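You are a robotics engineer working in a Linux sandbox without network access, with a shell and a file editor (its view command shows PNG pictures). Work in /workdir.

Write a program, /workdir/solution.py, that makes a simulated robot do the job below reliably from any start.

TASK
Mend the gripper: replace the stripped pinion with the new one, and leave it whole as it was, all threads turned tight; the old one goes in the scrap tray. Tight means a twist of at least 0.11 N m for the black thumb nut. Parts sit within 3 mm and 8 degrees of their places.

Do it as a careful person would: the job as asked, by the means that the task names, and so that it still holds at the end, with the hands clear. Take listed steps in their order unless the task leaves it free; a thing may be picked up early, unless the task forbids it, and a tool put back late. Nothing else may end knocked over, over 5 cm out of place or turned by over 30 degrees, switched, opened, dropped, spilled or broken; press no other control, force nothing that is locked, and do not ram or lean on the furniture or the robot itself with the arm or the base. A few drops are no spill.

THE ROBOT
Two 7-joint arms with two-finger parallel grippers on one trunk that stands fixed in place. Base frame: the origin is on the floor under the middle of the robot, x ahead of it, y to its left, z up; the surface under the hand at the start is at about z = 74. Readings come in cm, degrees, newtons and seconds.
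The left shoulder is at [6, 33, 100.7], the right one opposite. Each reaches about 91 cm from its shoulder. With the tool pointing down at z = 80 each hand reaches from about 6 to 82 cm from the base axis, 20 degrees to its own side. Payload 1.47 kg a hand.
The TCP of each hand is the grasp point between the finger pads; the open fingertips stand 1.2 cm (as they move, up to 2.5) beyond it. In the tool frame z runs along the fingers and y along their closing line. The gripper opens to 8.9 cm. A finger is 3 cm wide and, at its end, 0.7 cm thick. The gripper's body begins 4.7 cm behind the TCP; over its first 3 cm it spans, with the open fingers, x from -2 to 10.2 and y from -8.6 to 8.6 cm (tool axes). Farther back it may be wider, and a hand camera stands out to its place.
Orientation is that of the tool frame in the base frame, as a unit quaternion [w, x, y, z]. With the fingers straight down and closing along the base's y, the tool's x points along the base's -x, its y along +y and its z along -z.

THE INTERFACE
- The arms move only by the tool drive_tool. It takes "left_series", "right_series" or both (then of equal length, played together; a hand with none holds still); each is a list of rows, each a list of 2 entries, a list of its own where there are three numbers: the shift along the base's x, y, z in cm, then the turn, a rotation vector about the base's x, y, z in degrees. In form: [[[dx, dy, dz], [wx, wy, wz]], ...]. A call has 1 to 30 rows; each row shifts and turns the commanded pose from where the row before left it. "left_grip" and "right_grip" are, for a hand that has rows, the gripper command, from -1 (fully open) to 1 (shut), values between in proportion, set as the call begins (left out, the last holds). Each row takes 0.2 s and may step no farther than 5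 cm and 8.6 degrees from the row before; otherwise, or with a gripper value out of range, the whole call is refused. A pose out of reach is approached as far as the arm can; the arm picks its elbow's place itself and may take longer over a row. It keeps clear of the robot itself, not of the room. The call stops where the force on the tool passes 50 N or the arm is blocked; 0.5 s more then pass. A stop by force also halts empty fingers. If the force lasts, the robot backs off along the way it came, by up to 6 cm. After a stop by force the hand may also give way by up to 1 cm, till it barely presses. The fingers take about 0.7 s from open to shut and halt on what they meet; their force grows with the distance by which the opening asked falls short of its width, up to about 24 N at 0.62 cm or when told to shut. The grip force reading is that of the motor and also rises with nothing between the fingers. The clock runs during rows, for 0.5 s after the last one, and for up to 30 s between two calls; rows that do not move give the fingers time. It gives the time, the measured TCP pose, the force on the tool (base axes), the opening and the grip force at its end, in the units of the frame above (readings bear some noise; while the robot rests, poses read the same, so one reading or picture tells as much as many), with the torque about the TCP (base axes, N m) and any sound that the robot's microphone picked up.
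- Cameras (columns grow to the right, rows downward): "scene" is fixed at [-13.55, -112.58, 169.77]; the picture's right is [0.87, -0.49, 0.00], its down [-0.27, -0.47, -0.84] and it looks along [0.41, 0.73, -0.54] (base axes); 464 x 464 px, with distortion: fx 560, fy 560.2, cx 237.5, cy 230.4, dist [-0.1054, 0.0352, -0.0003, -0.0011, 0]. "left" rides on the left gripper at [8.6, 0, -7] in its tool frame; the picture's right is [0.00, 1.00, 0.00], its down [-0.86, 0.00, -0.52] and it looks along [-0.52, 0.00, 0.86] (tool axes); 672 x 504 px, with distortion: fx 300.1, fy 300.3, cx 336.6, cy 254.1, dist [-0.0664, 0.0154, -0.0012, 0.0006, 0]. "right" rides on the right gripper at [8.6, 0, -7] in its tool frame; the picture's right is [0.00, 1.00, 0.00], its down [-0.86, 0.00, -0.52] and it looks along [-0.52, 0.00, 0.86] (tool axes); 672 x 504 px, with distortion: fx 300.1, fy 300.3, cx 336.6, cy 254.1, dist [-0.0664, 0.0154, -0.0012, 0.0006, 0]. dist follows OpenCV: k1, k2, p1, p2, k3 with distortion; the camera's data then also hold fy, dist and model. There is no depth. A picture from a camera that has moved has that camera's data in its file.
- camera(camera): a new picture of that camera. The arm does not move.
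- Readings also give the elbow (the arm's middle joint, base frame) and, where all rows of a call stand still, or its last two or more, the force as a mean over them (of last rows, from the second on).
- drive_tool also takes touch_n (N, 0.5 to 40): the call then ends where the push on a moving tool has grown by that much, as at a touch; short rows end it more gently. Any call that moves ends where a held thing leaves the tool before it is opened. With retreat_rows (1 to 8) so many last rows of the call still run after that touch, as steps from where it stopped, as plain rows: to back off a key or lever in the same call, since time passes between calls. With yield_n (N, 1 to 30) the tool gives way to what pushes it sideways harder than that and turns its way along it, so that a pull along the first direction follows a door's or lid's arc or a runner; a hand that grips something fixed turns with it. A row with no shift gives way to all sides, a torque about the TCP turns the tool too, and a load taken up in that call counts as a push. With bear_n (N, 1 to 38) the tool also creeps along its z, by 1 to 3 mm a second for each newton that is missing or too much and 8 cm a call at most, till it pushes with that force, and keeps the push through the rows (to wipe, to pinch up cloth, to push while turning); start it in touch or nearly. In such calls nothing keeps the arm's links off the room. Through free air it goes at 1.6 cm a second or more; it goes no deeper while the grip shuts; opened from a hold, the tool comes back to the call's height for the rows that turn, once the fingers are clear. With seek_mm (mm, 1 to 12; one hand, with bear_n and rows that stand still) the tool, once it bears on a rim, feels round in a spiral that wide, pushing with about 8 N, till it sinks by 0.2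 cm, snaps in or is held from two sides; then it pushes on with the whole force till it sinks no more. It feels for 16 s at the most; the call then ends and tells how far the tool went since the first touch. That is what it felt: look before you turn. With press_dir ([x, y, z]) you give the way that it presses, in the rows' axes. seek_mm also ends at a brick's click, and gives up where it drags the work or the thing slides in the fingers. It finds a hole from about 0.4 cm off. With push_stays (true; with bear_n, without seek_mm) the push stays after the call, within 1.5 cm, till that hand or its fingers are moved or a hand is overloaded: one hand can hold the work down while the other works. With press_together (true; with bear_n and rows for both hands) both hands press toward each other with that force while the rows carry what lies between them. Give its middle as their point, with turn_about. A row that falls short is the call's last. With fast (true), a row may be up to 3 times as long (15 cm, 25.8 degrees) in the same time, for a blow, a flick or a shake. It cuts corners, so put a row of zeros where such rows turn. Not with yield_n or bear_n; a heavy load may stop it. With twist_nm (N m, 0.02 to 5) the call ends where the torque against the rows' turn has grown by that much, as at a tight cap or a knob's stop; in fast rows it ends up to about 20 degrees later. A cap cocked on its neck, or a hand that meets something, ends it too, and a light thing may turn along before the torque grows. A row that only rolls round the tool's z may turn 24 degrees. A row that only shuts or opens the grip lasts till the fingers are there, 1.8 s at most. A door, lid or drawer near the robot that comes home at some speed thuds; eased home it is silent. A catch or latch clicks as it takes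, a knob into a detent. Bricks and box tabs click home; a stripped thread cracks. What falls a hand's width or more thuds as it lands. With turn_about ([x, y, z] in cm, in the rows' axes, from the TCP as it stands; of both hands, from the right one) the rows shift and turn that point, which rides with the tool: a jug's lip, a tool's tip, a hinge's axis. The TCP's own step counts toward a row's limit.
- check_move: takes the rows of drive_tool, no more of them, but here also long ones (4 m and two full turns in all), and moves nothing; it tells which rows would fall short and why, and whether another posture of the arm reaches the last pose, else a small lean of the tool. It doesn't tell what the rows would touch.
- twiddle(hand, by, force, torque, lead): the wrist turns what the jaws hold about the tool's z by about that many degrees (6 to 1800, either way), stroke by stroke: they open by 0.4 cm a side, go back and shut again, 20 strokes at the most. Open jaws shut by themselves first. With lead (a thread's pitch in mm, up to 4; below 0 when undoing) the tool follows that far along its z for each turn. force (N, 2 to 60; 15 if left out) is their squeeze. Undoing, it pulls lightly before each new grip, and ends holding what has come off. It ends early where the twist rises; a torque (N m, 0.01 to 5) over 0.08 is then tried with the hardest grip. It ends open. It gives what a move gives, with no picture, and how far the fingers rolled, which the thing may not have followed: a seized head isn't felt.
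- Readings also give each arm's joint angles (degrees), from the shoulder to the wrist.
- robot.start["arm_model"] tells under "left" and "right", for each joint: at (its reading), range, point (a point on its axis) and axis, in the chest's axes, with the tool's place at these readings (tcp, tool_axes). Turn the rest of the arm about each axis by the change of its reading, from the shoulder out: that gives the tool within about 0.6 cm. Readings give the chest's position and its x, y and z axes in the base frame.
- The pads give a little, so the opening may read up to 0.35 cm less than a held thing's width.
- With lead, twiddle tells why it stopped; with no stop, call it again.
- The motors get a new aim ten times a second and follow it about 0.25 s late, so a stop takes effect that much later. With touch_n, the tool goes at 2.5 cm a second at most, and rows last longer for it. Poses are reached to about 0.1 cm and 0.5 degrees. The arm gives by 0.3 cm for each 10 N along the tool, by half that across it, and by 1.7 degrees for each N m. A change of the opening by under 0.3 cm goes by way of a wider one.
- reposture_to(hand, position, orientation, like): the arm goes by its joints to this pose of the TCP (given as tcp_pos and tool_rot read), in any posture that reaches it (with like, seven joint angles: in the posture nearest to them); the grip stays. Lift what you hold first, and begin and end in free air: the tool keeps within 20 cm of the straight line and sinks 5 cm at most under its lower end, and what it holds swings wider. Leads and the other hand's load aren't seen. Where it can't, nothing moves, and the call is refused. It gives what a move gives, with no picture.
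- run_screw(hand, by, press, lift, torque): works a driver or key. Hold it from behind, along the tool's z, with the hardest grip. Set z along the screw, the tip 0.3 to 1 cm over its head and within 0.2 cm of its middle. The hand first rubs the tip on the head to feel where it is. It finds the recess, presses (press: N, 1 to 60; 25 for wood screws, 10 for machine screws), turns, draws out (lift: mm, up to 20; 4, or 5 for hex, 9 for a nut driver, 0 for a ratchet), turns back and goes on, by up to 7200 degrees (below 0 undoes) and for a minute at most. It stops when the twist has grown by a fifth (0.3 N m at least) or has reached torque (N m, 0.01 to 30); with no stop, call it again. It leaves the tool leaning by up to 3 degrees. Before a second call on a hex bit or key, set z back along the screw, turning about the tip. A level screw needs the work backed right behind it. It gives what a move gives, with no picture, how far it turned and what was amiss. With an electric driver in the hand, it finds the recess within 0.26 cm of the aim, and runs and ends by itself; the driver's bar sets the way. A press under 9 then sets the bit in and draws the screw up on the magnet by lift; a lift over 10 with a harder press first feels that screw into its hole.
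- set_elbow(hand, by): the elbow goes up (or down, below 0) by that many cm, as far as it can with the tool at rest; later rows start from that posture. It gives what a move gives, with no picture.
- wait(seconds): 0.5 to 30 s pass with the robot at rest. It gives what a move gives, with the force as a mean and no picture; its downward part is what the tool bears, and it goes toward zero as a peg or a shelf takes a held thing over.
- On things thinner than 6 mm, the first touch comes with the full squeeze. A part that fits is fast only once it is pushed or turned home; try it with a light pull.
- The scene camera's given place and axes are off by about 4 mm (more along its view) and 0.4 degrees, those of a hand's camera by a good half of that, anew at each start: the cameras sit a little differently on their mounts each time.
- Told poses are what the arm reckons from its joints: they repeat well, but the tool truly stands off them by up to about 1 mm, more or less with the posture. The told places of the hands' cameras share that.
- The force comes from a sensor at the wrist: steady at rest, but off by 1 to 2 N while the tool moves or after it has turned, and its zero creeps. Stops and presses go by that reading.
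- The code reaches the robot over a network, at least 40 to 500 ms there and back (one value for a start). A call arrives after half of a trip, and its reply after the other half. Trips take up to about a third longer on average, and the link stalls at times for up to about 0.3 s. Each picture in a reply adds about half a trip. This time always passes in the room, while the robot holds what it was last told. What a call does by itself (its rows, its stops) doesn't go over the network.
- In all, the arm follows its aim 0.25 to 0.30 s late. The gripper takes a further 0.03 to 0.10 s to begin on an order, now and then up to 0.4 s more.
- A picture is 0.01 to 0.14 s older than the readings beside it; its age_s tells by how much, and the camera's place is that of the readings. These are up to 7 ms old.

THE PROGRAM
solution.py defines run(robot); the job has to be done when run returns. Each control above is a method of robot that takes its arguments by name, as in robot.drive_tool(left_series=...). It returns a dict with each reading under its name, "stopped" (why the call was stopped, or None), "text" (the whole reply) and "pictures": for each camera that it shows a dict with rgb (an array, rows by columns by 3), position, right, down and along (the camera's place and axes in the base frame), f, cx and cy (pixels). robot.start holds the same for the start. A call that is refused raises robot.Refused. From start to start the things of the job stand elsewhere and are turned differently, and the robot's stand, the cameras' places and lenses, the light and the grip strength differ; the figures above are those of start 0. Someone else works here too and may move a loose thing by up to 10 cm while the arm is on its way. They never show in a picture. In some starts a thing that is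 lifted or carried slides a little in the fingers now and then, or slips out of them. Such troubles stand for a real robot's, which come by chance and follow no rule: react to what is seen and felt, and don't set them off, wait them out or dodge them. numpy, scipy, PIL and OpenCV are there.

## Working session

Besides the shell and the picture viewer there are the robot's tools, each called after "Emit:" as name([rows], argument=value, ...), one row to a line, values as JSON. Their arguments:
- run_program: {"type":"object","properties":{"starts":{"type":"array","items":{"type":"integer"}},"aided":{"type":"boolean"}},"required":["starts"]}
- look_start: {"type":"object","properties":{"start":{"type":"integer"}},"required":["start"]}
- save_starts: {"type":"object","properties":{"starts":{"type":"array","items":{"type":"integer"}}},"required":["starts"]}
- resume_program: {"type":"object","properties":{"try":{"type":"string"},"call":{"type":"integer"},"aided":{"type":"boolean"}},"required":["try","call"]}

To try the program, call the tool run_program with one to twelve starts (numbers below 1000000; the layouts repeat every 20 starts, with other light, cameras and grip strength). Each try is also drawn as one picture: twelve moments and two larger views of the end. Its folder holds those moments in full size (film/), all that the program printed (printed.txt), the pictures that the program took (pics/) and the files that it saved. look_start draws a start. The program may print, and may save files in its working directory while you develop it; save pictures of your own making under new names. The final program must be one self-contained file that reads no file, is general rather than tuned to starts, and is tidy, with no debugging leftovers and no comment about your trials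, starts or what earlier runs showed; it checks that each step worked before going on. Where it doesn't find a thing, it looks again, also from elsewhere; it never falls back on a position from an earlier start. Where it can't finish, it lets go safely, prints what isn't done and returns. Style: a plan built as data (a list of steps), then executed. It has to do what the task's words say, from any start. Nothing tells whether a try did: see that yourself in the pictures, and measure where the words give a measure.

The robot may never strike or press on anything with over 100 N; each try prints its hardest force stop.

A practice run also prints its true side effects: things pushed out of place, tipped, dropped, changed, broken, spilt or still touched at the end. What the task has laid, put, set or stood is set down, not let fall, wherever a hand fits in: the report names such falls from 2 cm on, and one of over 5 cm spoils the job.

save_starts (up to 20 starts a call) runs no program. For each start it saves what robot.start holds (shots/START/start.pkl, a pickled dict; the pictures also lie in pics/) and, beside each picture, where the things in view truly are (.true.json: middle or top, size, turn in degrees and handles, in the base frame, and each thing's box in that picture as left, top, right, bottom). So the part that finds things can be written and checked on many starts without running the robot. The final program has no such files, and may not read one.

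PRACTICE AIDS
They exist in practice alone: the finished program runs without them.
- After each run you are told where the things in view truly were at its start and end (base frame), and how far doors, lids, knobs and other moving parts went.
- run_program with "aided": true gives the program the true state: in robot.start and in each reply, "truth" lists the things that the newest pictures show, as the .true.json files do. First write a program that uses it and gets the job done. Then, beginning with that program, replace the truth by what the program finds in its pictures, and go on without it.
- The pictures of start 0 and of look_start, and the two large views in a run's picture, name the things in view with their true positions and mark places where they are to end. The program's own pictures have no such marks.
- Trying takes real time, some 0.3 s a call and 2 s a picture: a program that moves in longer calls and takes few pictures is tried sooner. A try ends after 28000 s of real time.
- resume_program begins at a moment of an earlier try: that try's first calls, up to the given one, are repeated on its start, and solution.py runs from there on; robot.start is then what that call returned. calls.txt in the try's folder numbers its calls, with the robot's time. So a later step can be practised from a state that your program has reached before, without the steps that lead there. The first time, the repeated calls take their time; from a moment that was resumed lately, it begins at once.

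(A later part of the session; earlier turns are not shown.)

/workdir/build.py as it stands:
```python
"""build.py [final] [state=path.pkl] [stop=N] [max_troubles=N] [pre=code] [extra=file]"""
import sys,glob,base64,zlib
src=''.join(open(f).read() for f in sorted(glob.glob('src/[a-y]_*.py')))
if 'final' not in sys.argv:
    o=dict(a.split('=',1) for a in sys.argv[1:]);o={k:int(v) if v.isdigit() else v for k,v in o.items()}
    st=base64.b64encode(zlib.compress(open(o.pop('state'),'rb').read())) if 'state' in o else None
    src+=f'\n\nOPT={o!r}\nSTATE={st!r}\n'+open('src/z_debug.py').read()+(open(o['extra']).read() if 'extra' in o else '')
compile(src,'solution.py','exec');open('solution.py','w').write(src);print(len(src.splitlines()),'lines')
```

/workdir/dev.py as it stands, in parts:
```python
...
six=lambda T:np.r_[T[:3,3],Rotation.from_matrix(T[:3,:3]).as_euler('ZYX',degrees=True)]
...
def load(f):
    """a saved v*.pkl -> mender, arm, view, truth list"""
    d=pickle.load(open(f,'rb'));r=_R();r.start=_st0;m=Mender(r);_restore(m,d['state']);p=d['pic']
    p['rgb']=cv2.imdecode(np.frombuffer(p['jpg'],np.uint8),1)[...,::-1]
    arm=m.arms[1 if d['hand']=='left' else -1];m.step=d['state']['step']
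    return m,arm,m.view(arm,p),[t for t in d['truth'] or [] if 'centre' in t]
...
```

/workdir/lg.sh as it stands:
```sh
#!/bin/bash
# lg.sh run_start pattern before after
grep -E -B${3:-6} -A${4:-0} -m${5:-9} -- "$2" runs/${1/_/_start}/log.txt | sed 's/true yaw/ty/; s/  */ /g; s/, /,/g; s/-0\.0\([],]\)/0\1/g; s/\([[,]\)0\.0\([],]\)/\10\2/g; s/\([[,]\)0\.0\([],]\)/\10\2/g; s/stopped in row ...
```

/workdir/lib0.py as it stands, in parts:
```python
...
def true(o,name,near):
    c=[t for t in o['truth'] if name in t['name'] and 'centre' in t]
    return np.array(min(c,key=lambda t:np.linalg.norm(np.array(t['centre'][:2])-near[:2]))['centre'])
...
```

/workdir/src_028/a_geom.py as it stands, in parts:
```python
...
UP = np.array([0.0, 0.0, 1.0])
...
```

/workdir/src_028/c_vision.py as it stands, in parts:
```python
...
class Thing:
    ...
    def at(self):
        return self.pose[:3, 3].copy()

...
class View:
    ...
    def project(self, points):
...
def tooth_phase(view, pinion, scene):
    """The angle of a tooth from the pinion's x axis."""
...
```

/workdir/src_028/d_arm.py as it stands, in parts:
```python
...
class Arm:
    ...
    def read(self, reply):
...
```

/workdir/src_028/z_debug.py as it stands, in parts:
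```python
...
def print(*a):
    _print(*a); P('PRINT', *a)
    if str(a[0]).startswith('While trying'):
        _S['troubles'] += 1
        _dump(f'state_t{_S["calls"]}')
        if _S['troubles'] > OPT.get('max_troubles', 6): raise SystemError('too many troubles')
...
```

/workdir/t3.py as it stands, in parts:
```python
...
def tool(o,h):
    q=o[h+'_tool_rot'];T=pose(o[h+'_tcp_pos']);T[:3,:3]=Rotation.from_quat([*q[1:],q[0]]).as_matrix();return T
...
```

```bash
cd /workdir && ./lg.sh 028_134 "does not mesh" 85 0 1 | head -42 | cut -c1-170; echo ======; ./lg.sh 028_135 "does not mesh" 85 0 1 | head -62 | cut -c1-170
```

```text
#242 520.9 r n3 d[-0.02,-0.05,-2.08,0.06,0,0.07] {touch_n: 7} -> [43.34,12.67,86.2] [89.5,0.2,0] F [0.2,0,0] Tz 0.0 g 3.0 0.0 j7 150.7 
#243 523.8 r n10 d[0,0,-3.39,0,0,0] {touch_n: 4} -> [43.36,12.69,82.71] [89.5,0.2,0] F [0,-0.3,0] Tz 0.0 g 3.0 0.0 j7 151.5 
#244 525.0 r n1 d[0,0,0,0,0,0] {grip: 1.0} -> [43.34,12.7,82.79] [89.5,0.2,0] F [-0.9,-0.5,0.9] Tz 0.0 g 1.52 27.5 j7 151.5 
#245 camera right
 hold stripped pinion [ 0.15 -0.07 -3.78 -90.01 0.03 0.13] sup [0.74]
#246 528.1 r n9 d[0,0,1.9,0,0,0] {touch_n: 5} -> [43.36,12.72,84.64] [89.5,0.2,0] F [0,-0.1,-0.1] Tz -0.01 g 1.52 28.3 j7 150.9 
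#247 531.5 r n12 d[-1.91,-22.41,1.32,-0.13,0,0.48] -> [41.43,-9.72,85.98] [90.0,0.4,0.1] F [0.1,0.1,0.1] Tz 0.0 g 1.52 28.4 j7 124.0 
#248 camera right
 sight_load stripped pinion [ 0.15 -0.07 -3.78 -90.01 0.03 0.13] now 0.77 sup [0.78]
 sight scrap tray True [41.4 -9.38 74.73 -0.1 0.03 -0.05] sup [0.9]
#249 533.4 r n2 d[-0.09,0.2,0,0.11,-0.03,0] -> [41.38,-9.51,86.0] [90.0,0,-0.2] F [0.1,-0.1,-0.1] Tz 0.01 g 1.52 27.7 j7 123.8 
#250 537.0 r n14 d[-0.02,0,-6.32,-0.05,0.06,0] {touch_n: 4} -> [41.37,-9.51,79.63] [90.0,0,0] F [-0.1,0.2,0.1] Tz -0.01 g 1.52 27.3 j7 127.8 
#251 539.6 r n17 d[0,0,-1.5,0,0,0] {touch_n: 2} -> [41.38,-9.49,78.95] [90.0,0,-0.2] F [0,0,0.6] Tz 0.0 g 1.52 27.7 j7 128.4 row 9: TOUCH
#252 540.9 r n1 d[0,0,0,0,0,0] {grip: 0.33} -> [41.37,-9.5,78.94] [90.0,0,-0.2] F [0,-0.2,-0.2] Tz 0.0 g 3.04 0.1 j7 128.4 
#253 542.7 r n5 d[0,0,5.5,0,0,0] -> [41.36,-9.53,84.49] [90.0,-0.1,-0.1] F [0,-0.3,-0.2] Tz 0.01 g 3.04 0.1 j7 124.6 
#254 camera right
 sight stripped pinion True [41.43 -9.44 75.18 0. 0.03 -0.01] sup [0.98]
#255 camera right
 sight scrap tray True [41.43 -9.36 74.73 0.01 0.01 -0.02] sup [0.78]
=== STEP 10 fit the new pinion call 255 t 542.7
#256 547.7 r n15 d[-5.34,-30.47,15.31,0.04,0.04,30.0] -> [36.04,-40.01,99.76] [120.1,-0.1,-0.1] F [-0.2,-0.5,-0.1] Tz 0.0 g 3.04 0.1 j7 53.6 
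#257 reposture_to right [-4.5,-33.6,-7.2,141.9,-4.1,71.5,50.8] None
#258 552.7 l n15 d[7.35,-34.27,-12.99,0.09,0,-60.58] -> [43.37,12.62,86.71] [179.8,-0.2,-0.1] F [0.2,0,0.1] Tz 0.0 g 3.0 0.0 j7 28.5 
#259 554.1 l n1 d[0,0,0,0,0,0] {grip: -1.0} -> [43.33,12.64,86.79] [179.9,-0.1,-0.1] F [-0.1,-0.2,-0.2] Tz 0.0 g 8.89 0.0 j7 28.5 
#260 camera left
 sight gripper body True [43.35 12.84 74.78 -0.6 -0.11 0.02] sup [0.92]
 sight left rack True [-0.01 -0.07 0. 0.44 -0.56 0.03] sup [0.85]
 sight right rack True [ 0.04 -0.12 0. 0.36 0.06 -0.03] sup [0.73]
#261 558.5 l n14 d[3.78,21.48,-2.74,0.03,-0.09,90.18] -> [47.03,34.11,83.99] [-90.0,0,0.2] F [0.1,0,0.2] Tz 0.0 g 8.89 0.1 j7 88.3 
#262 560.1 l n1 d[0,0,0,0,0,0] {grip: 0.33} -> [47.13,34.05,84.01] [-90.0,0,0.2] F [-0.1,-0.2,-0.1] Tz 0.0 g 2.96 0.0 j7 88.3 
#263 camera left
 sight new pinion True [47.13 34.12 74.77 -0.15 -0. -0.02] sup [0.86]
#264 562.5 l n3 d[0.03,-0.01,-2.09,0,0.06,-3.57] {touch_n: 7} -> [47.16,34.05,81.91] [-93.7,0,0] F [0.1,0.3,0] Tz 0.01 g 2.96 0.1 j7 83.7 
#265 565.4 l n10 d[0,0,-3.39,0,0,0] {touch_n: 4} -> [47.18,34.05,78.5] [-93.7,0,0] F [-0.2,0.1,-0.1] Tz -0.01 g 2.96 0.0 j7 81.9 
#266 566.8 l n1 d[0,0,0,0,0,0] {grip: 1.0} -> [47.15,34.05,78.46] [-93.7,0,0] F [-0.2,0,-0.1] Tz -0.01 g 1.48 27.0 j7 81.9 
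#267 camera left
 hold new pinion [ 0.05 0.05 -3.68 105.6 0.01 0.07] sup [0.73]
#268 569.9 l n9 d[0,0,1.9,0,0,0] {touch_n: 5} -> [47.13,34.15,80.46] [-93.7,0,0] F [0.1,0.2,-0.7] Tz -0.01 g 1.48 27.7 j7 82.9 
#269 573.5 l n14 d[-3.83,-21.22,5.94,-0.04,-0.12,-16.49] -> [43.24,12.76,86.4] [-110.1,0.2,0.1] F [0,0.2,-0.4] Tz 0.0 g 1.48 27.8 j7 98.7 
#270 camera left
 sight_load new pinion [ 0.05 0.05 -3.68 105.6 0.01 0.07] now 0.72 sup [0.72]
 sight gripper body True [43.33 12.85 74.79 -0.57 0.01 -0.01] sup [0.83]
======
#255 488.7 r n17 d[0,0,-1.5,0,0,0] {touch_n: 2} -> [41.3,-24.31,78.92] [90.2,0,0.2] F [0.1,-0.1,0.1] Tz 0.0 g 1.52 27.5 j7 103.9 row 11: TOUCH
#256 489.8 r n1 d[0,0,0,0,0,0] {grip: 0.33} -> [41.3,-24.31,78.92] [90.2,0,0.2] F [0.1,-0.1,0.1] Tz 0.0 g 2.99 0.2 j7 104.0 
#257 491.4 r n5 d[0,0,5.5,0,0,0] -> [41.26,-24.29,84.46] [90.1,0,0] F [0,-0.1,-0.1] Tz 0.0 g 2.99 0.1 j7 100.0 
#258 camera right
 sight stripped pinion True [ 41.27 -24.3 75.18 -0.13 0.02 -0.01] sup [0.95]
#259 camera right
 sight scrap tray True [ 41.34 -24.5 74.69 -0.03 0. -0.15] sup [0.9]
=== STEP 10 fit the new pinion call 259 t 491.4
#260 494.7 r n11 d[-5.3,-15.7,15.33,0.01,0,29.97] -> [36.01,-40.03,99.77] [120.0,0,0] F [-0.3,0,0] Tz 0.0 g 2.99 0.1 j7 49.0 
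#261 reposture_to right [-8.5,-33.3,-3.8,141.9,-2.2,71.5,49.1] None
#262 499.8 l n18 d[6.87,-42.09,-13.04,0.04,-0.09,-60.91] -> [42.9,-2.09,86.75] [179.3,-0.1,-0.3] F [1.4,-0.4,0.8] Tz -0.02 g 3.04 0.0 j7 48.2 
#263 501.0 l n1 d[0,0,0,0,0,0] {grip: -1.0} -> [42.88,-2.08,86.77] [179.3,-0.1,-0.3] F [1.5,-0.5,0.9] Tz -0.02 g 8.89 0.0 j7 48.2 
#264 camera left
 sight gripper body True [43. -1.88 74.75 -0.6 0.01 0.07] sup [0.93]
 sight left rack True [ 0.01 -0.12 -0. 0.16 0.63 0.01] sup [0.85]
 sight right rack True [ 0.02 -0.26 0. 0.28 -0.4 -0.03] sup [0.77]
#265 502.6 l n1 d[0,0,0,0,0,0] {grip: 0.53} -> [42.89,-2.09,86.77] [179.3,-0.1,-0.3] F [1.5,-0.7,0.9] Tz -0.03 g 2.09 0.1 j7 48.2 
#266 505.3 l n5 d[-3.18,-3.17,-0.47,-0.14,-0.04,0] {touch_n: 7} -> [39.76,-5.26,86.31] [179.3,-0.1,-0.3] F [-0.1,0.2,-0.1] Tz 0.0 g 2.09 0.0 j7 53.9 
#267 507.9 l n10 d[0,0,-3.35,0,0,0] {touch_n: 4} -> [39.74,-5.26,83.0] [179.2,-0.2,0.5] F [-0.2,-0.2,-0.1] Tz 0.01 g 2.09 0.1 j7 54.7 
#268 508.9 l n1 d[0,0,0,0,0,0] {grip: 0.78} -> [39.74,-5.26,83.01] [179.2,-0.2,0.5] F [-0.1,0.2,-0.2] Tz 0.01 g 0.99 1.5 j7 54.7 
#269 509.9 l n1 d[0,0,0,0,0,0] {grip: 0.6} -> [39.74,-5.26,83.01] [179.2,-0.2,0.5] F [-0.2,0,-0.3] Tz 0.02 g 1.8 0.2 j7 54.7 
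#270 511.4 l n4 d[0,0,3.0,0,0,0] -> [39.73,-5.28,86.03] [179.2,-0.1,0.5] F [-0.1,-0.2,-0.2] Tz 0.0 g 1.8 0.0 j7 53.4 
#271 513.0 l n5 d[3.28,3.39,0.78,0.18,-0.05,0.19] -> [43.05,-1.85,86.77] [179.4,-0.1,0.1] F [0,-0.2,-0.2] Tz 0.0 g 1.8 0.0 j7 47.6 
#272 514.5 l n1 d[0,0,0,0,0,0] {grip: -1.0} -> [43.03,-1.86,86.77] [179.3,-0.1,0.1] F [-0.3,-0.3,-0.2] Tz 0.01 g 8.89 0.2 j7 47.6 
#273 camera left
 sight gripper body True [43.01 -1.88 74.75 -0.63 -0.06 0.08] sup [0.93]
 sight left rack True [ 0.02 -0.12 -0. 0.12 0.48 0.01] sup [0.85]
 sight right rack True [ 0.03 -0. 0. 0.45 -0.13 -0.04] sup [0.76]
#274 518.5 l n14 d[5.52,21.63,-2.72,0.06,0,90.01] -> [48.54,19.79,84.03] [-90.6,-0.2,-0.1] F [-1.3,0.6,-0.6] Tz 0.04 g 8.89 0.0 j7 106.9 
#275 519.7 l n1 d[0,0,0,0,0,0] {grip: 0.33} -> [48.53,19.79,84.05] [-90.6,-0.2,-0.1] F [-1.2,0.4,-0.7] Tz 0.03 g 2.97 0.1 j7 106.9 
#276 camera left
 sight new pinion True [48.56 19.77 74.76 -0.57 0. -0.02] sup [0.89]
#277 521.6 l n3 d[0.02,-0.01,-2.14,0.1,-0.04,-3.7] {touch_n: 7} -> [48.47,19.79,81.88] [-94.4,0.1,-0.1] F [0.1,-0.2,-0.1] Tz -0.01 g 2.97 0.1 j7 103.9 
#278 524.2 l n10 d[0,0,-3.39,0,0,0] {touch_n: 4} -> [48.56,19.77,78.49] [-94.4,0.1,-0.1] F [-0.2,0,-0.1] Tz 0.0 g 2.97 0.1 j7 104.5 
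#279 525.4 l n1 d[0,0,0,0,0,0] {grip: 1.0} -> [48.56,19.77,78.49] [-94.4,0.1,-0.1] F [-0.2,0,-0.1] Tz 0.0 g 1.47 27.9 j7 104.5 
#280 camera left
 hold new pinion [ 0.1 0.06 -3.72 105.61 -0.04 -0.03] sup [0.72]
#281 528.0 l n9 d[0,0,1.9,0,0,0] {touch_n: 5} -> [48.51,19.78,80.42] [-94.4,0.1,-0.1] F [0.1,0.1,-0.7] Tz -0.01 g 1.47 27.8 j7 104.1 
#282 531.5 l n14 d[-5.58,-21.54,5.96,0.11,-0.01,-14.41] -> [42.93,-1.69,86.4] [-109.0,0.3,-0.2] F [0.6,-0.3,-0.3] Tz 0.0 g 1.47 28.9 j7 118.4 
#283 camera left
 sight_load new pinion [ 0.1 0.06 -3.72 105.61 -0.04 -0.03] now 0.66 sup [0.67]
 sight gripper body True [42.99 -1.9 74.76 -0.58 0.01 -0.02] sup [0.89]
#284 533.5 l n5 d[0.01,-0.04,-1.81,-0.19,0.02,0.14] -> [42.99,-1.75,84.54] [-109.0,0.1,0.1] F [0.3,-0.1,-0.5] Tz 0.01 g 1.47 28.1 j7 118.9 
#285 camera left
 sight_load new pinion [ 0.1 0.06 -3.72 105.61 -0.04 -0.03] now 0.66 sup [0.68]
 sight gripper body True [42.98 -1.89 74.76 -0.64 0. 0. ] sup [0.88]
#286 535.4 l n4 d[-0.02,-0.01,-0.33,0,0.05,0.06] -> [43.01,-1.75,84.22] [-109.0,0.1,0.1] F [0.5,0.2,-0.4] Tz -0.01 g 1.47 27.6 j7 119.0 
#287 537.6 l n20 d[-0.02,-0.01,-1.85,-0.01,0.05,0.09] {touch_n: 2.5} -> [42.94,-1.81,83.65] [-109.0,0,0.2] F [-0.3,-1.3,-0.8] Tz 0.01 g 1.43 28.3 j7 119.2 row 8: TOUCH
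#288 540.2 l n10 d[0,0,0,0,0,0] {bear_n: 3.0} -> [42.97,-1.79,83.24] [-108.7,-0.2,0] F [0.6,-1.2,-0.5] Tz 0.0 g 1.41 28.0 j7 119.1 
#289 542.8 l n10 d[0,0,0,0,0,0] {bear_n: 3.0} -> [42.96,-1.76,82.7] [-108.8,-0.1,-0.1] F [-0.6,0.8,2.9] Tz 0.0 g 1.41 27.7 j7 119.2 
#290 543.6 l n1 d[0,0,0,0,0,2.48] -> [42.95,-1.77,82.69] [-106.3,0.2,0.1] F [-0.2,0.8,2.8] Tz -0.01 g 1.41 27.7 j7 122.0 
#291 544.7 l n1 d[0,0,0,0,0,0] {grip: 0.33} -> [42.96,-1.75,82.57] [-106.3,-0.3,-0.2] F [-0.3,-0.3,0] Tz 0.01 g 2.97 0.1 j7 121.4 
#292 546.3 l n5 d[0,0,5.5,0,0,0] -> [42.96,-1.74,88.15] [-106.3,-0.3,-0.2] F [-0.4,0,-0.4] Tz 0.0 g 2.97 0.1 j7 119.8 
#293 camera left
 sight gripper body True [42.96 -1.76 74.74 -0.67 -0.06 0.03] sup [0.92]
 sight new pinion True [ 0.03 -0.01 0.02 0. 0.07 0.04] sup [0.87]
#294 549.7 l n12 d[-0.01,0,-1.41,-0.02,-0.12,-74.38] -> [42.92,-1.79,86.66] [179.7,0.1,0.1] F [0.7,-0.5,0.4] Tz -0.01 g 2.97 0.1 j7 48.4 
#295 550.9 l n1 d[0,0,0,0,0,0] {grip: -1.0} -> [42.91,-1.78,86.65] [179.7,0.1,0.1] F [0.6,-0.6,0.5] Tz -0.01 g 8.89 0.0 j7 48.4 
#296 camera left
 sight gripper body True [43. -1.76 74.74 -0.66 0.02 0.07] sup [0.94]
 sight left rack True [ 0.02 -0.35 -0. 0.01 0.88 0. ] sup [0.85]
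 sight right rack True [ 0.03 0.3 0. 0.46 -0.18 -0.03] sup [0.74]
```

```bash
cd /workdir && grep -n "def tooth_phase" -A24 src/*.py | cut -d- -f2- | cut -c1-150; grep -n "TEETH\|PITCH_RADIUS" src/*.py | head; ls runs/028_start134 | head -20; ls runs/028_start134 | wc -l
```

```text
src/c_vision.py:310:def tooth_phase(view, pinion, scene):
311-    """The angle of a tooth from the pinion's x axis."""
312-    a = np.radians(np.arange(0, 360, 1.5))
313-    spokes = np.c_[np.cos(a), np.sin(a), 0 * a]
314-    rings = carry(pinion.pose, np.array([1.35, 1.45, 1.55, 2.1])[:, None, None] * spokes + 0.35 * UP)
315-    rgb = view.sample(view.rgb, view.project(rings))
316-    warmth = (rgb[..., 0] - rgb[..., 2]) / (rgb.sum(axis=2) + 30)
317-    glare = np.maximum(rgb.sum(axis=2) / np.median(rgb[-1].sum(axis=1)) - 1.1, 0)
318-    seen = view.sees(rings[2], [other for other in scene if other is not pinion])
319-    signal = (warmth + 0.2 * glare)[:3].mean(axis=0)
320-    period = round(len(a) / TEETH)
321-    signal -= np.convolve(np.tile(signal, 3), np.ones(period) / period, "same")[len(a):-len(a)]
322-    return np.degrees(np.angle(np.sum(seen * signal * np.exp(1j * TEETH * a)))) / TEETH
323-
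324-
src/b_parts.py:6:TEETH, PITCH_RADIUS = 14, 1.4
src/c_vision.py:320:    period = round(len(a) / TEETH)
src/c_vision.py:322:    return np.degrees(np.angle(np.sum(seen * signal * np.exp(1j * TEETH * a)))) / TEETH
src/g_job.py:195:            tooth = 360 / TEETH
src/g_job.py:197:            mesh = np.degrees(np.mean([rack.offset[1] for rack in self.racks.values()]) / PITCH_RADIUS)
calls.txt
film
film.png
log.txt
pics
printed.txt
solution.py
state_0.pkl
state_1.pkl
state_10.pkl
state_11.pkl
state_12.pkl
state_13.pkl
state_14.pkl
state_15.pkl
state_16.pkl
state_17.pkl
state_18.pkl
state_2.pkl
state_3.pkl
127
```

```bash
cd /workdir && cat dev.py | head -60; ls runs/028_start134 | grep "^v" | tr '\n' ' '; ls runs/028_start134/pics | tr '\n' ' ' | cut -c1-600; grep -h "hold new pinion" runs/028_start1*/log.txt | cut -c1-120
```

```text
import pickle,glob,json,sys,time,os
for f in sorted(glob.glob('src/[a-y]_*.py')): exec(compile(open(f).read(),f,'exec'))
from mont import mont
np.set_printoptions(precision=2,suppress=True,linewidth=200)
six=lambda T:np.r_[T[:3,3],Rotation.from_matrix(T[:3,:3]).as_euler('ZYX',degrees=True)]
def pic(f): return list(pickle.load(open(f+'.pkl','rb'))['pictures'].values())[0]
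def draw(v,things,scene=(),sc=3,pad=15,crop=True):
    im=cv2.resize(np.clip(255*(v.rgb[...,::-1]/255)**.7,0,255).astype(np.uint8),None,fx=sc,fy=sc,interpolation=cv2.INTER_CUBIC);al=[]
    for t in things:
        _,px,n=v.edges(t,[*things,*scene])
        if not len(px):continue
        off,s=v.match(px,n,1.5);al.append(px)
        for p,o,w in zip(px,off,s): cv2.circle(im,tuple(np.round((p+.5)*sc-.5).astype(int)),1,(0,255,0) if w>.2 and abs(o)<.7 else (0,0,255),-1)
    if not al or not crop: return np.ascontiguousarray(im[::-1,::-1])
    al=np.vstack(al);a=(np.maximum(al.min(0)-pad,0)*sc).astype(int);b=((al.max(0)+pad)*sc).astype(int)
    return np.ascontiguousarray(im[a[1]:b[1],a[0]:b[0]][::-1,::-1])
class _R: pass
_dbg=open('src/z_debug.py').read()
exec(_dbg[_dbg.index('def _restore'):_dbg.index('def _dump')])
_st0=pickle.load(open('shots/8/start.pkl','rb'))
def load(f):
    """a saved v*.pkl -> mender, arm, view, truth list"""
    d=pickle.load(open(f,'rb'));r=_R();r.start=_st0;m=Mender(r);_restore(m,d['state']);p=d['pic']
    p['rgb']=cv2.imdecode(np.frombuffer(p['jpg'],np.uint8),1)[...,::-1]
    arm=m.arms[1 if d['hand']=='left' else -1];m.step=d['state']['step']
    return m,arm,m.view(arm,p),[t for t in d['truth'] or [] if 'centre' in t]
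def rawv(v): return np.ascontiguousarray(np.clip(255*(v.rgb[::-1,::-1,::-1]/255)**.8,0,255).astype(np.uint8))
v0006.pkl v0008.pkl v0010.pkl v0012.pkl v0015.pkl v0024.pkl v0026.pkl v0028.pkl v0030.pkl v0033.pkl v0043.pkl v0050.pkl v0054.pkl v0058.pkl v0064.pkl v0071.pkl v0078.pkl v0082.pkl v0086.pkl v0092.pkl v0095.pkl v0097.pkl v0144.pkl v0148.pkl v0154.pkl v0161.pkl v0168.pkl v0170.pkl v0205.pkl v0209.pkl v0215.pkl v0224.pkl v0228.pkl v0232.pkl v0238.pkl v0241.pkl v0245.pkl v0248.pkl v0254.pkl v0255.pkl v0260.pkl v0263.pkl v0267.pkl v0270.pkl v0272.pkl v0280.pkl v0283.pkl v0286.pkl v0290.pkl v0294.pkl v0300.pkl v0307.pkl v0316.pkl v0325.pkl v0328.pkl v0332.pkl v0335.pkl v0337.pkl v0343.pkl v0346.pkl v0351.pkl v0355.pkl v0358.pkl v0360.pkl v0367.pkl v0370.pkl v0377.pkl v0381.pkl v0384.pkl v0386.pkl v0393.pkl v0395.pkl v0437.pkl v0444.pkl v0451.pkl v0455.pkl v0458.pkl v0460.pkl v0468.pkl v0470.pkl v0528.pkl v0531.pkl v0535.pkl v0538.pkl v0540.pkl v0546.pkl v0553.pkl v0560.pkl v0564.pkl v0567.pkl v0569.pkl v0575.pkl v0582.pkl v0584.pkl v0586.pkl v0588.pkl v0590.pkl v0592.pkl v0594.pkl v0596.pkl 000_left.json 000_left.png 000_right.json 000_right.png 000_scene.json 000_scene.png 009_right.json 009_right.png 011_right.json 011_right.png 013_right.json 013_right.png 016_right.json 016_right.png 020_right.json 020_right.png 032_left.json 032_left.png 035_left.json 035_left.png 037_left.json 037_left.png 040_left.json 040_left.png 044_left.json 044_left.png 058_right.json 058_right.png 067_left.json 067_left.png 072_left.json 072_left.png 077_left.json 077_left.png 084_left.json 084_left.png 093_left.json 093_left.png 102_right.json 102_right.png 106_right.json 106_right.png 111_right.jso
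    hold new pinion [-0.04  0.05 -3.73 89.23 -0.23  0.09]  sup [0.71] 0.1s
    hold new pinion [-0.02  0.04 -3.77 91.04 -0.04  0.11]  sup [0.72] 0.1s
    hold new pinion [ -0.03   0.06  -3.74 -12.98  -0.12  -0.12]  sup [0.62] 0.1s
    hold new pinion [  0.1    0.09  -3.72 164.8   -0.16  -0.04]  sup [0.67] 0.1s
    hold new pinion [ -0.07  -0.07  -3.76 103.88  -0.08  -0.25]  sup [0.62] 0.1s
    hold new pinion [ 0.01 -0.04 -3.68 90.68 -0.13 -0.21]  sup [0.6] 0.1s
    hold new pinion [  -0.14   -0.01   -3.72 -166.48   -0.1     0.08]  sup [0.55] 0.1s
    hold new pinion [  0.02   0.14  -3.73 -23.8    0.14   0.36]  sup [0.62] 0.1s
    hold new pinion [  0.02  -0.03  -3.71 106.21  -0.16   0.  ]  sup [0.6] 0.1s
    hold new pinion [  0.18   0.07  -3.72 107.33   0.13   0.02]  sup [0.72] 0.1s
    hold new pinion [  0.05   0.05  -3.68 105.6    0.01   0.07]  sup [0.73] 0.1s
    hold new pinion [ 0.12  0.04 -3.72 75.25  0.03  0.04]  sup [0.78] 0.1s
    hold new pinion [ 0.13  0.03 -3.72 74.86  0.05  0.07]  sup [0.76] 0.1s
    hold new pinion [  0.1    0.06  -3.72 105.61  -0.04  -0.03]  sup [0.72] 0.1s
    hold new pinion [ 0.14  0.04 -3.74 75.94 -0.07  0.  ]  sup [0.77] 0.1s
    hold new pinion [ 0.04  0.04 -3.73 76.37  0.02  0.31]  sup [0.72] 0.1s
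```

```bash
cd /workdir && cat phase2.py; for s in 14 15 54 55 13 53; do python3 - <<E
import json,glob
f=glob.glob('/workdir/shots/$s/**/*scene*.true.json',recursive=True)
if f:
    d=json.load(open(f[0]))
    L=d if isinstance(d,list) else d.get('things',d)
    for t in (L if isinstance(L,list) else L.values()):
        if 'pinion' in str(t.get('name','')): print($s,t)
E
done
```

```text
__n=__name__;__name__='x'
exec(open('replay.py').read())
__name__=__n
P0={112:(48.3,29.1,-52),113:(63.5,2.3,154),114:(47.1,34.1,76),115:(48.5,19.7,-106),116:(65.9,-1.8,82),117:(32,-7.1,117),118:(67.1,.3,-56),119:(46.2,31.6,-123),120:(55.7,26.4,147),121:(42.2,17.2,171),122:(34.4,9.7,-76),123:(49.4,15,60)}
tooth=360/14
def two(n):
    run=f'runs/027_start{n}';m=setup(run,XY[n]);p=m.new_pinion;p.lost=False;p.put(pose([*P0[n][:2],74.78]))
    for q in [m.cover,m.old_pinion,*m.nuts.values(),*m.fingers.values()]: q.lost=True
    fs=[f for f in sorted(glob.glob(run+'/pics/*t.png')) if 295<int(os.path.basename(f)[:3])<380]
    out=f'{n} true {wrap(P0[n][2]+tooth/2,tooth):.1f}'
    for i,f in enumerate(fs):
        v=look(m,f,3);arm=m.arms[1 if 'left' in f else -1]
        if length((arm.tool.at-p.at)[:2])<1.5 and arm.tool.at[2]>82: break
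    else: return out+' moved'
    ok=m.sight(v,p);p.put(p.pose@pose(yaw=tooth_phase(v,p,m.scene)));out+=f' seen {wrap(yaw_of(p.pose),tooth):.1f}'
    v=look(m,fs[i+1],1.5);p.put(level(p.pose),arm.tool);out+=f' dy {p.local[1,3]:.2f}';p.local[1,3]=0
    T,_=best_fit([v],p,[p.pose],[.1,.1,.02,.3,.3,1.5],m.scene);out+=f' holdturn {wrap(yaw_of(T)-yaw_of(p.pose)):.1f} loc {(inverse(arm.tool.pose)@T)[:2,3]}';p.put(T,arm.tool)
    out+=f' inhand {tooth_phase(v,p,[]):.1f}'
    for k in (2,3):
        v=look(m,fs[i+k],1.5);out+=f' {tooth_phase(v,p,[]):.1f}'
        v.blockers.append(Thing('l',p.shape,p.pose));m.sight(v,m.body)
    out+=f' rel {wrap(yaw_of(p.pose)-yaw_of(m.body.pose),tooth):.1f} xy {carry(inverse(m.body.pose),p.at)[:2]} calls {int(os.path.basename(fs[i+4])[:3])-int(os.path.basename(fs[i+3])[:3])}'
    return out
if __name__=='__main__':
    from multiprocessing import Pool
    for l in Pool(6).map(two,XY): print(l)
14 {'name': 'new pinion', 'centre': [47.1, 34.1, 76.0], 'size': [3.1, 3.2, 2.4], 'yaw': 76.0, 'tilt': 0, 'foot_top_z': [74.8, 77.2], 'box': [141, 355, 165, 379]}
14 {'name': 'stripped pinion', 'centre': [43.0, 12.9, 80.2], 'size': [2.8, 3.2, 2.4], 'yaw': -90.0, 'tilt': 0, 'foot_top_z': [79.0, 81.4], 'box': [262, 291, 272, 301]}
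15 {'name': 'new pinion', 'centre': [48.5, 19.7, 76.0], 'size': [3.1, 3.2, 2.4], 'yaw': -106.0, 'tilt': 0, 'foot_top_z': [74.8, 77.2], 'box': [128, 127, 146, 144]}
15 {'name': 'stripped pinion', 'centre': [43.0, -2.1, 80.2], 'size': [2.8, 3.2, 2.4], 'yaw': -90.0, 'tilt': 0, 'foot_top_z': [79.0, 81.4], 'box': [146, 196, 153, 207]}
54 {'name': 'new pinion', 'centre': [47.1, 34.1, 76.0], 'size': [3.1, 3.2, 2.4], 'yaw': 76.0, 'tilt': 0, 'foot_top_z': [74.8, 77.2], 'box': [125, 361, 151, 387]}
54 {'name': 'stripped pinion', 'centre': [43.0, 12.9, 80.2], 'size': [2.8, 3.2, 2.4], 'yaw': -90.0, 'tilt': 0, 'foot_top_z': [79.0, 81.4], 'box': [250, 289, 259, 299]}
55 {'name': 'new pinion', 'centre': [48.5, 19.7, 76.0], 'size': [3.1, 3.2, 2.4], 'yaw': -106.0, 'tilt': 0, 'foot_top_z': [74.8, 77.2], 'box': [124, 364, 148, 389]}
55 {'name': 'stripped pinion', 'centre': [43.0, -2.1, 80.2], 'size': [2.8, 3.2, 2.4], 'yaw': -90.0, 'tilt': 0, 'foot_top_z': [79.0, 81.4], 'box': [257, 285, 267, 296]}
13 {'name': 'new pinion', 'centre': [63.5, 2.3, 76.0], 'size': [3.1, 3.2, 2.4], 'yaw': 154.0, 'tilt': 0, 'foot_top_z': [74.8, 77.2], 'box': [236, 191, 251, 207]}
13 {'name': 'stripped pinion', 'centre': [53.0, 7.9, 80.2], 'size': [2.8, 3.2, 2.4], 'yaw': -90.0, 'tilt': 0, 'foot_top_z': [79.0, 81.4], 'box': [193, 230, 202, 239]}
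53 {'name': 'new pinion', 'centre': [63.5, 2.3, 76.0], 'size': [3.1, 3.2, 2.4], 'yaw': 154.0, 'tilt': 0, 'foot_top_z': [74.8, 77.2], 'box': [260, 244, 275, 260]}
53 {'name': 'stripped pinion', 'centre': [53.0, 7.9, 80.2], 'size': [2.8, 3.2, 2.4], 'yaw': -90.0, 'tilt': 0, 'foot_top_z': [79.0, 81.4], 'box': [205, 229, 210, 238]}
```

```bash
cd /workdir && cat > ph3.py <<'E'
exec(open('dev.py').read())
ims=[]
for run,cs in (('028_start134',(263,267,270,272,280,328,332,337)),):
    for c in cs:
        m,arm,v,_=load(f'runs/{run}/v{c:04d}.pkl');p=m.new_pinion
        print(c,six(p.pose),six(arm.tool.pose)[3],'phase',round(tooth_phase(v,p,()),1), 'parent',getattr(p.parent,'name',None))
        u=v.project(p.at[None]+UP*.5)[0].astype(int)
        im=np.clip(255*(v.rgb[...,::-1]/255)**.7,0,255).astype(np.uint8)
        im=cv2.copyMakeBorder(im,70,70,70,70,0)[u[1]:u[1]+140,u[0]:u[0]+140][::-1,::-1]
        ims.append(cv2.resize(im,None,fx=2.5,fy=2.5,interpolation=cv2.INTER_CUBIC))
cv2.imwrite('v/ph3.png',np.vstack([np.hstack(ims[:4]),np.hstack(ims[4:])]))
E
python3 ph3.py; for s in 124 125 126 127 128 129 130 131 132 133; do echo == $s; ./lg.sh 028_$s "hold new pinion" 2 16 1 | grep -v "sight\|camera" | cut -c1-150 | sed 's/^#[0-9]* [0-9.]* . n[0-9]* //; s/Tz [-0-9.]* //; s/j7.*//' | sed -n '1p;7,12p'; done
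```

```text
263 [47.13 34.14 74.77 -0.2  -0.02  0.08] 89.92242300515119 phase 11.6 parent None
267 [47.15 34.19 74.77 11.3   0.04 -0.02] 86.26668842802978 phase -1.0 parent left hand
270 [43.32 12.84 82.72 -4.53 -0.11  0.29] 69.87362718778513 phase -0.1 parent left hand
272 [43.34 13.   80.84 -4.54 -0.12  0.29] 69.86216474357757 phase -0.5 parent left hand
280 [43.36 12.83 79.18 -0.91  0.33  0.12] 73.96632737516157 phase -12.7 parent gripper body
328 [ 27.6   26.08  74.77 -14.68  -0.01  -0.01] 90.44933270949653 phase -0.6 parent None
332 [ 27.56  26.17  74.76 -15.41  -0.03   0.07] 89.67625269220304 phase -0.8 parent left hand
337 [ 43.31  13.08  80.94 -27.15   0.17  -0.32] 77.99132560498327 phase -1.8 parent left hand
== 124
d[0,0,0,0,0,0] {grip: 1.0} -> [51.37,23.01,78.52] [-87.4,-0.1,-0.2] F [0.1,0,0.1] g 1.44 28.0 
d[-0.02,-0.03,-1.85,-0.04,0.08,0.09] {touch_n: 2.5} -> [42.94,7.93,82.73] [-118.2,0.1,-0.1] F [0.1,0.1,-0.1] g 1.44 27.8 
d[0,0,0,0.02,0,4.71] -> [42.95,7.95,82.73] [-113.3,0.1,-0.1] F [0,0.1,-0.1] g 1.44 27.8 
d[0,0,0,0,0,0] {grip: 0.33} -> [42.95,7.94,82.72] [-113.3,0.1,-0.1] F [-0.1,0,-0.2] g 2.95 0.1 
d[0,0,5.5,0,0,0] -> [42.9,7.97,88.26] [-113.3,0.1,-0.1] F [-0.1,-0.2,-0.2] g 2.95 0.0 
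== 125
d[0,0,0,0,0,0] {grip: 1.0} -> [57.36,17.42,78.6] [-95.8,-0.1,-0.1] F [0.3,0,0.1] g 1.52 26.1 
d[-0.02,0.02,-1.85,0.03,-0.15,-0.11] {touch_n: 2.5} -> [58.06,7.64,82.82] [-90.9,0,0.3] F [-0.1,0.1,0.5] g 1.52 25.8 
d[0,0,0,0,0,-0.1] -> [58.06,7.64,82.82] [-90.9,-0.1,0.2] F [0.5,-0.1,0] g 1.52 26.2 
d[0,0,0,0,0,0] {grip: 0.33} -> [58.06,7.64,82.82] [-90.9,-0.1,0.2] F [0.1,-0.1,-0.1] g 3.04 0.1 
d[0,0,5.5,0,0,0] -> [58.04,7.7,88.31] [-90.9,-0.1,0.2] F [0,-0.1,-0.2] g 3.04 0.0 
== 126
d[0,0,0,0,0,0] {grip: 1.0} -> [55.81,6.11,78.55] [7.3,0.1,0.1] F [0,-0.8,0.3] g 1.41 28.1 
d[-0.04,-0.04,-0.36,0,0.01,0] -> [48.13,8.1,84.32] [-116.4,0.1,0.3] F [0.1,0.7,-0.4] g 1.41 27.8 
d[-0.02,0.01,-1.86,-0.03,0.02,0.02] {touch_n: 2.5} -> [48.09,8.01,83.79] [-116.4,0,0.3] F [-0.7,-0.3,-0.3] g 1.41 28.0 
d[0,0,0,0,0,0] {bear_n: 3.0} -> [48.13,8.06,83.55] [-116.8,-0.2,0.3] F [-2.4,-0.8,1.9] g 1.41 28.1 
d[0,0,0,0,0,0] {bear_n: 3.0} -> [48.21,8.06,82.75] [-116.4,0.3,0.2] F [-0.5,0.9,2.5] g 1.41 27.6 
d[0,0,0,0,0,0.6] -> [48.21,8.06,82.74] [-116.0,0.4,0.2] F [0.1,0.4,3.0] g 1.41 27.9 
d[0,0,0,0,0,0] {grip: 0.33} -> [48.2,8.07,82.54] [-116.0,-0.1,0.2] F [0,-0.1,-0.1] g 2.96 0.0 
== 127
d[0,0,0,0,0,0] {grip: 1.0} -> [50.56,8.02,78.49] [-169.7,-0.1,-0.1] F [-0.3,-0.3,0.1] g 1.44 27.8 
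d[-0.01,0.01,-1.85,-0.03,0,0.06] {touch_n: 2.5} -> [58.28,2.92,82.69] [-115.9,-0.2,0] F [0,-0.2,0.3] g 1.44 27.8 
d[0,0,0,0,0.01,2.06] -> [58.28,2.93,82.69] [-113.9,-0.2,0] F [0.1,-0.1,0.4] g 1.4 28.1 
d[0,0,0,0,0,0] {grip: 0.33} -> [58.28,2.93,82.69] [-113.6,-0.2,0] F [0,0,0] g 2.96 0.1 
d[0,0,5.5,0,0,0] -> [58.3,2.95,88.19] [-113.6,-0.2,0] F [-0.1,0,-0.1] g 2.96 0.1 
== 128
d[0,0,0,0,0,0] {grip: 1.0} -> [49.2,17.73,78.57] [-98.5,0.2,-0.1] F [0.4,0.1,0.2] g 1.52 23.0 
d[0,0.01,-1.86,0,-0.03,-0.03] {touch_n: 2.5} -> [47.89,7.91,83.78] [-102.9,0.3,-0.4] F [-0.1,0.1,-0.2] g 1.52 23.4 
d[0,0,0,0,0,0] {bear_n: 3.0} -> [47.95,7.9,82.86] [-103.1,0.3,-0.4] F [-0.9,0.1,-0.3] g 1.52 23.1 
d[0,0,0,0,0,-0.91] -> [47.96,7.9,82.85] [-103.6,0.3,-0.4] F [-0.1,0,-0.4] g 1.52 22.6 
d[0,0,0,0,0,0] {grip: 0.33} -> [47.96,7.9,82.85] [-103.6,0.3,-0.4] F [0.1,-0.3,0.1] g 2.96 0.1 
d[0,0,5.5,0,0,0] -> [47.88,7.91,88.37] [-103.6,0.3,-0.4] F [0.2,0.1,-0.3] g 2.96 0.1 
== 129
d[0,0,0,0,0,0] {grip: 1.0} -> [32.86,20.48,78.46] [-97.5,0.2,-0.1] F [-0.3,0,0] g 1.48 21.0 
d[0.01,0.03,-1.86,-0.05,0.1,-0.03] {touch_n: 2.5} -> [42.68,12.9,83.66] [-92.4,0.3,0] F [-0.2,0.1,-0.6] g 1.48 20.7 
d[0,0,0,0,0,0] {bear_n: 3.0} -> [42.75,12.9,83.03] [-92.3,0.2,-0.3] F [0.6,-1.4,-0.3] g 1.44 21.2 
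d[0,0,0,0,0,0.62] -> [42.74,12.91,83.01] [-91.8,0.2,-0.2] F [0.6,-1.1,-0.1] g 1.44 21.0 
d[0,0,0,0,0,0] {grip: 0.33} -> [42.74,12.91,83.0] [-91.8,0.2,-0.2] F [0,0.2,0] g 2.96 0.1 
d[0,0,5.5,0,0,0] -> [42.72,12.94,88.55] [-91.8,0.2,-0.2] F [0,0.1,0] g 2.96 0.1 
== 130
d[0,0,0,0,0,0] {grip: 1.0} -> [46.01,-5.45,78.57] [176.4,-0.1,0.1] F [-0.1,-0.2,0.3] g 1.48 27.9 
d[0,0.01,-1.84,-0.1,0.05,-0.02] {touch_n: 2.5} -> [52.83,-1.95,83.98] [111.1,-0.3,-0.1] F [0.1,-0.3,0.1] g 1.48 28.0 
d[0,0,0,0,0,0] {bear_n: 3.0} -> [52.81,-1.99,83.56] [110.9,-0.1,-0.1] F [-0.8,-1.6,3.0] g 1.4 27.8 
d[0,0,0,0,0,0] {bear_n: 3.0} -> [52.81,-1.95,82.88] [110.8,-0.1,0.1] F [-0.9,-1.0,2.4] g 1.4 27.9 
d[0,0,0,0.01,-0.01,4.08] -> [52.81,-1.96,82.88] [115.0,-0.2,0.1] F [-0.4,-1.2,2.7] g 1.4 28.1 
d[0,0,0,0,0,0] {grip: 0.33} -> [52.81,-1.95,82.72] [115.0,-0.4,0.1] F [-0.1,0,-0.2] g 2.95 0.0 
d[0,0,5.5,0,0,0] -> [52.8,-1.96,88.29] [115.0,-0.4,0.1] F [0.2,-0.1,-0.2] g 2.95 0.0 
== 131
d[0,0,0,0,0,0] {grip: 1.0} -> [50.45,3.5,78.48] [8.7,0,-0.5] F [-0.1,-0.1,0.3] g 1.4 27.3 
d[0.01,-0.05,-0.35,0.15,0.02,0.09] -> [43.31,3.18,84.19] [-105.8,0.3,-0.8] F [0.4,0.7,-0.1] g 1.4 28.1 
d[0,-0.02,-1.83,-0.1,-0.11,0.06] {touch_n: 2.5} -> [43.39,3.09,83.76] [-105.8,0.2,-0.6] F [2.0,-1.9,0.6] g 1.4 27.9 
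d[0,0,0,0,0,0] {bear_n: 3.0} -> [43.27,3.15,83.33] [-105.8,0.2,-0.4] F [0.2,-0.1,-0.4] g 1.4 27.9 
d[0,0,0,0,0,0] {bear_n: 3.0} -> [43.27,3.18,82.71] [-105.7,0,-0.3] F [-0.3,0.6,2.8] g 1.4 28.2 
d[0,0,0,0.01,-0.01,1.47] -> [43.27,3.18,82.71] [-104.2,0,-0.3] F [-0.3,0.7,2.7] g 1.4 28.1 
d[0,0,0,0,0,0] {grip: 0.33} -> [43.25,3.17,82.6] [-104.2,0,-0.3] F [0.2,-0.1,0] g 2.97 0.0 
== 132
d[0,0,0,0,0,0] {grip: 1.0} -> [48.34,29.04,78.48] [-93.6,0,-0.2] F [0,0,-0.1] g 1.52 24.4 
d[-0.01,-0.01,-1.85,0.11,0.04,0.05] {touch_n: 2.5} -> [47.96,2.91,83.76] [-106.5,-0.3,-0.1] F [-0.4,-0.1,-0.1] g 1.52 24.0 
d[0,0,0,0,0,0] {bear_n: 3.0} -> [47.91,2.83,83.67] [-106.6,0.1,-0.5] F [-3.2,0,1.5] g 1.52 24.1 
d[0,0,0,0,0,0] {bear_n: 3.0} -> [48.04,2.88,83.02] [-106.5,-0.1,-0.4] F [-0.5,-0.1,-0.3] g 1.52 24.5 
d[0,0,0,0,0,0.35] -> [48.04,2.88,82.98] [-106.0,-0.1,-0.4] F [-0.1,0,-0.4] g 1.52 24.2 
d[0,0,0,0,0,0] {grip: 0.33} -> [48.04,2.87,82.99] [-106.0,-0.1,-0.4] F [-0.1,-0.1,0] g 2.96 0.1 
d[0,0,5.5,0,0,0] -> [47.98,2.88,88.48] [-106.0,-0.1,-0.4] F [0.1,0.1,-0.3] g 2.96 0.1 
== 133
d[0,0,0,0,0,0] {grip: 1.0} -> [63.58,2.42,78.5] [-92.1,0.1,0.1] F [-0.5,-0.2,0.3] g 1.4 22.7 
d[-0.01,-0.01,-1.84,0.08,-0.05,0.08] {touch_n: 2.5} -> [53.22,8.1,83.71] [-109.0,-0.2,-0.1] F [-0.5,-0.8,0.1] g 1.4 21.9 
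d[0,0,0,0,0,0] {bear_n: 3.0} -> [53.19,8.18,83.04] [-108.8,-0.3,-0.2] F [-1.0,-0.3,0.2] g 1.4 21.9 
d[0,0,0,0,0,0.79] -> [53.16,8.2,83.07] [-108.0,-0.1,-0.1] F [-0.4,-0.4,-0.7] g 1.4 21.8 
d[0,0,0,0,0,0] {grip: 0.33} -> [53.17,8.2,83.09] [-107.8,-0.1,-0.1] F [-0.2,0.3,0.1] g 2.96 0.0 
d[0,0,5.5,0,0,0] -> [53.19,8.19,88.58] [-107.8,-0.1,-0.1] F [0.1,-0.1,0] g 2.96 0.1 
```

View /workdir/v/ph3.png

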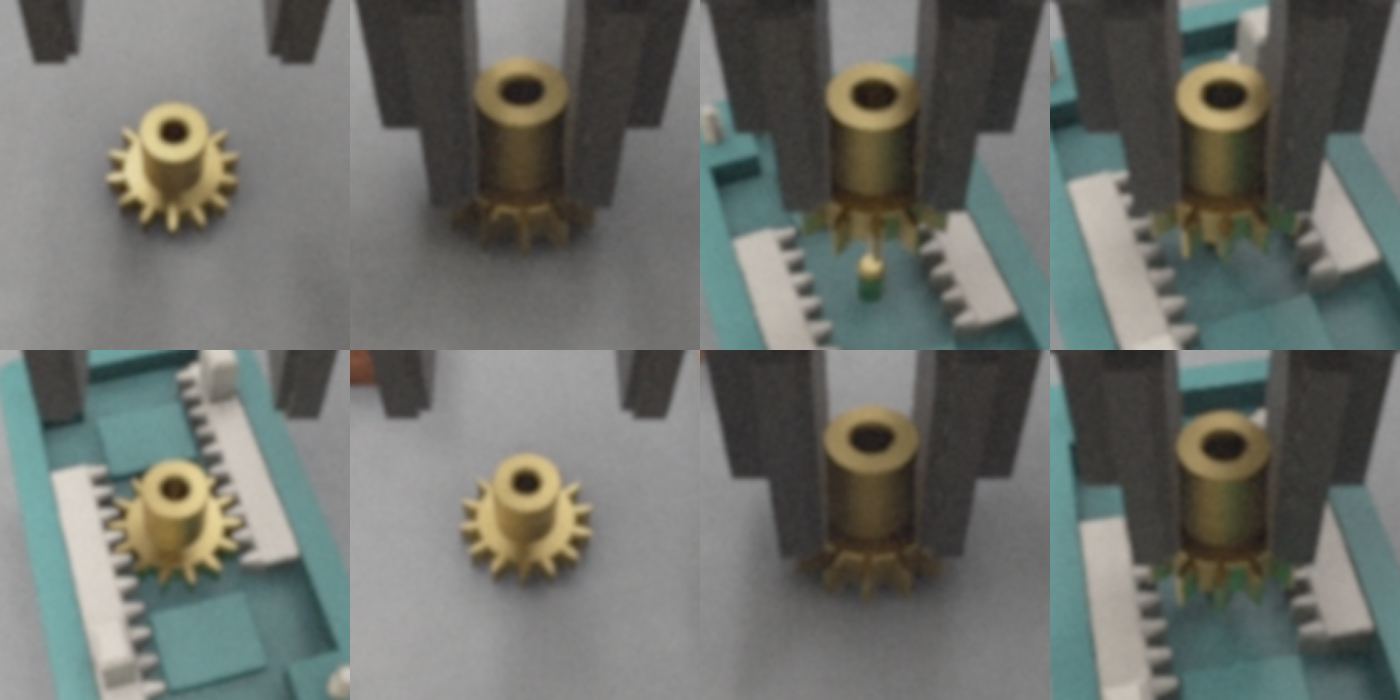

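```bash
cd /workdir && python3 build.py final && cp solution.py solution_028.py && python3 -c "
import ast;ast.parse(open('solution.py').read())" && awk 'length>120' solution.py; grep -n -i -E "open\(|pickle|imwrite|truth|debug|trial|start [0-9]|run [0-9]|TODO|np\.save|np\.load" solution.py; head -30 solution.py; grep -n "print(" solution.py; python3 -m pyflakes solution.py 2>&1 | head
```

```text
1797 lines
"""Mend the rack-and-pinion gripper on the mat: strip it down, change its pinion, build it up again.

Every part is measured by fitting the edges of its shape to the hand cameras' pictures just before
it is handled. The last millimetre of each fit is found by feel. PLAN, at the end, lists the steps.
"""
import copy
import time
from contextlib import suppress
from functools import cached_property, lru_cache
from itertools import product

import cv2
import numpy as np
from scipy.ndimage import gaussian_filter, maximum_filter
from scipy.spatial import cKDTree
from scipy.spatial.transform import Rotation

# ---------------------------------------------------------------- poses (4 x 4, cm, degrees)

UP = np.array([0.0, 0.0, 1.0])
ZERO = np.zeros(3)


def framed(axes, at):
    T = np.eye(4)
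    T[:3, :3], T[:3, 3] = axes, at
    return T


def pose(at=ZERO, yaw=0.0, pitch=0.0, roll=0.0):
1782:            print(f"While trying to {name}: {trouble}")
1790:            print("Not done: " + "; ".join(name for name, *_ in PLAN[number:]) + ".")
1795:                    print(f"While letting go: {trouble}")
1797:    print("The gripper is mended and the stripped pinion is in the scrap tray.")
python3.13: No module named pyflakes
```

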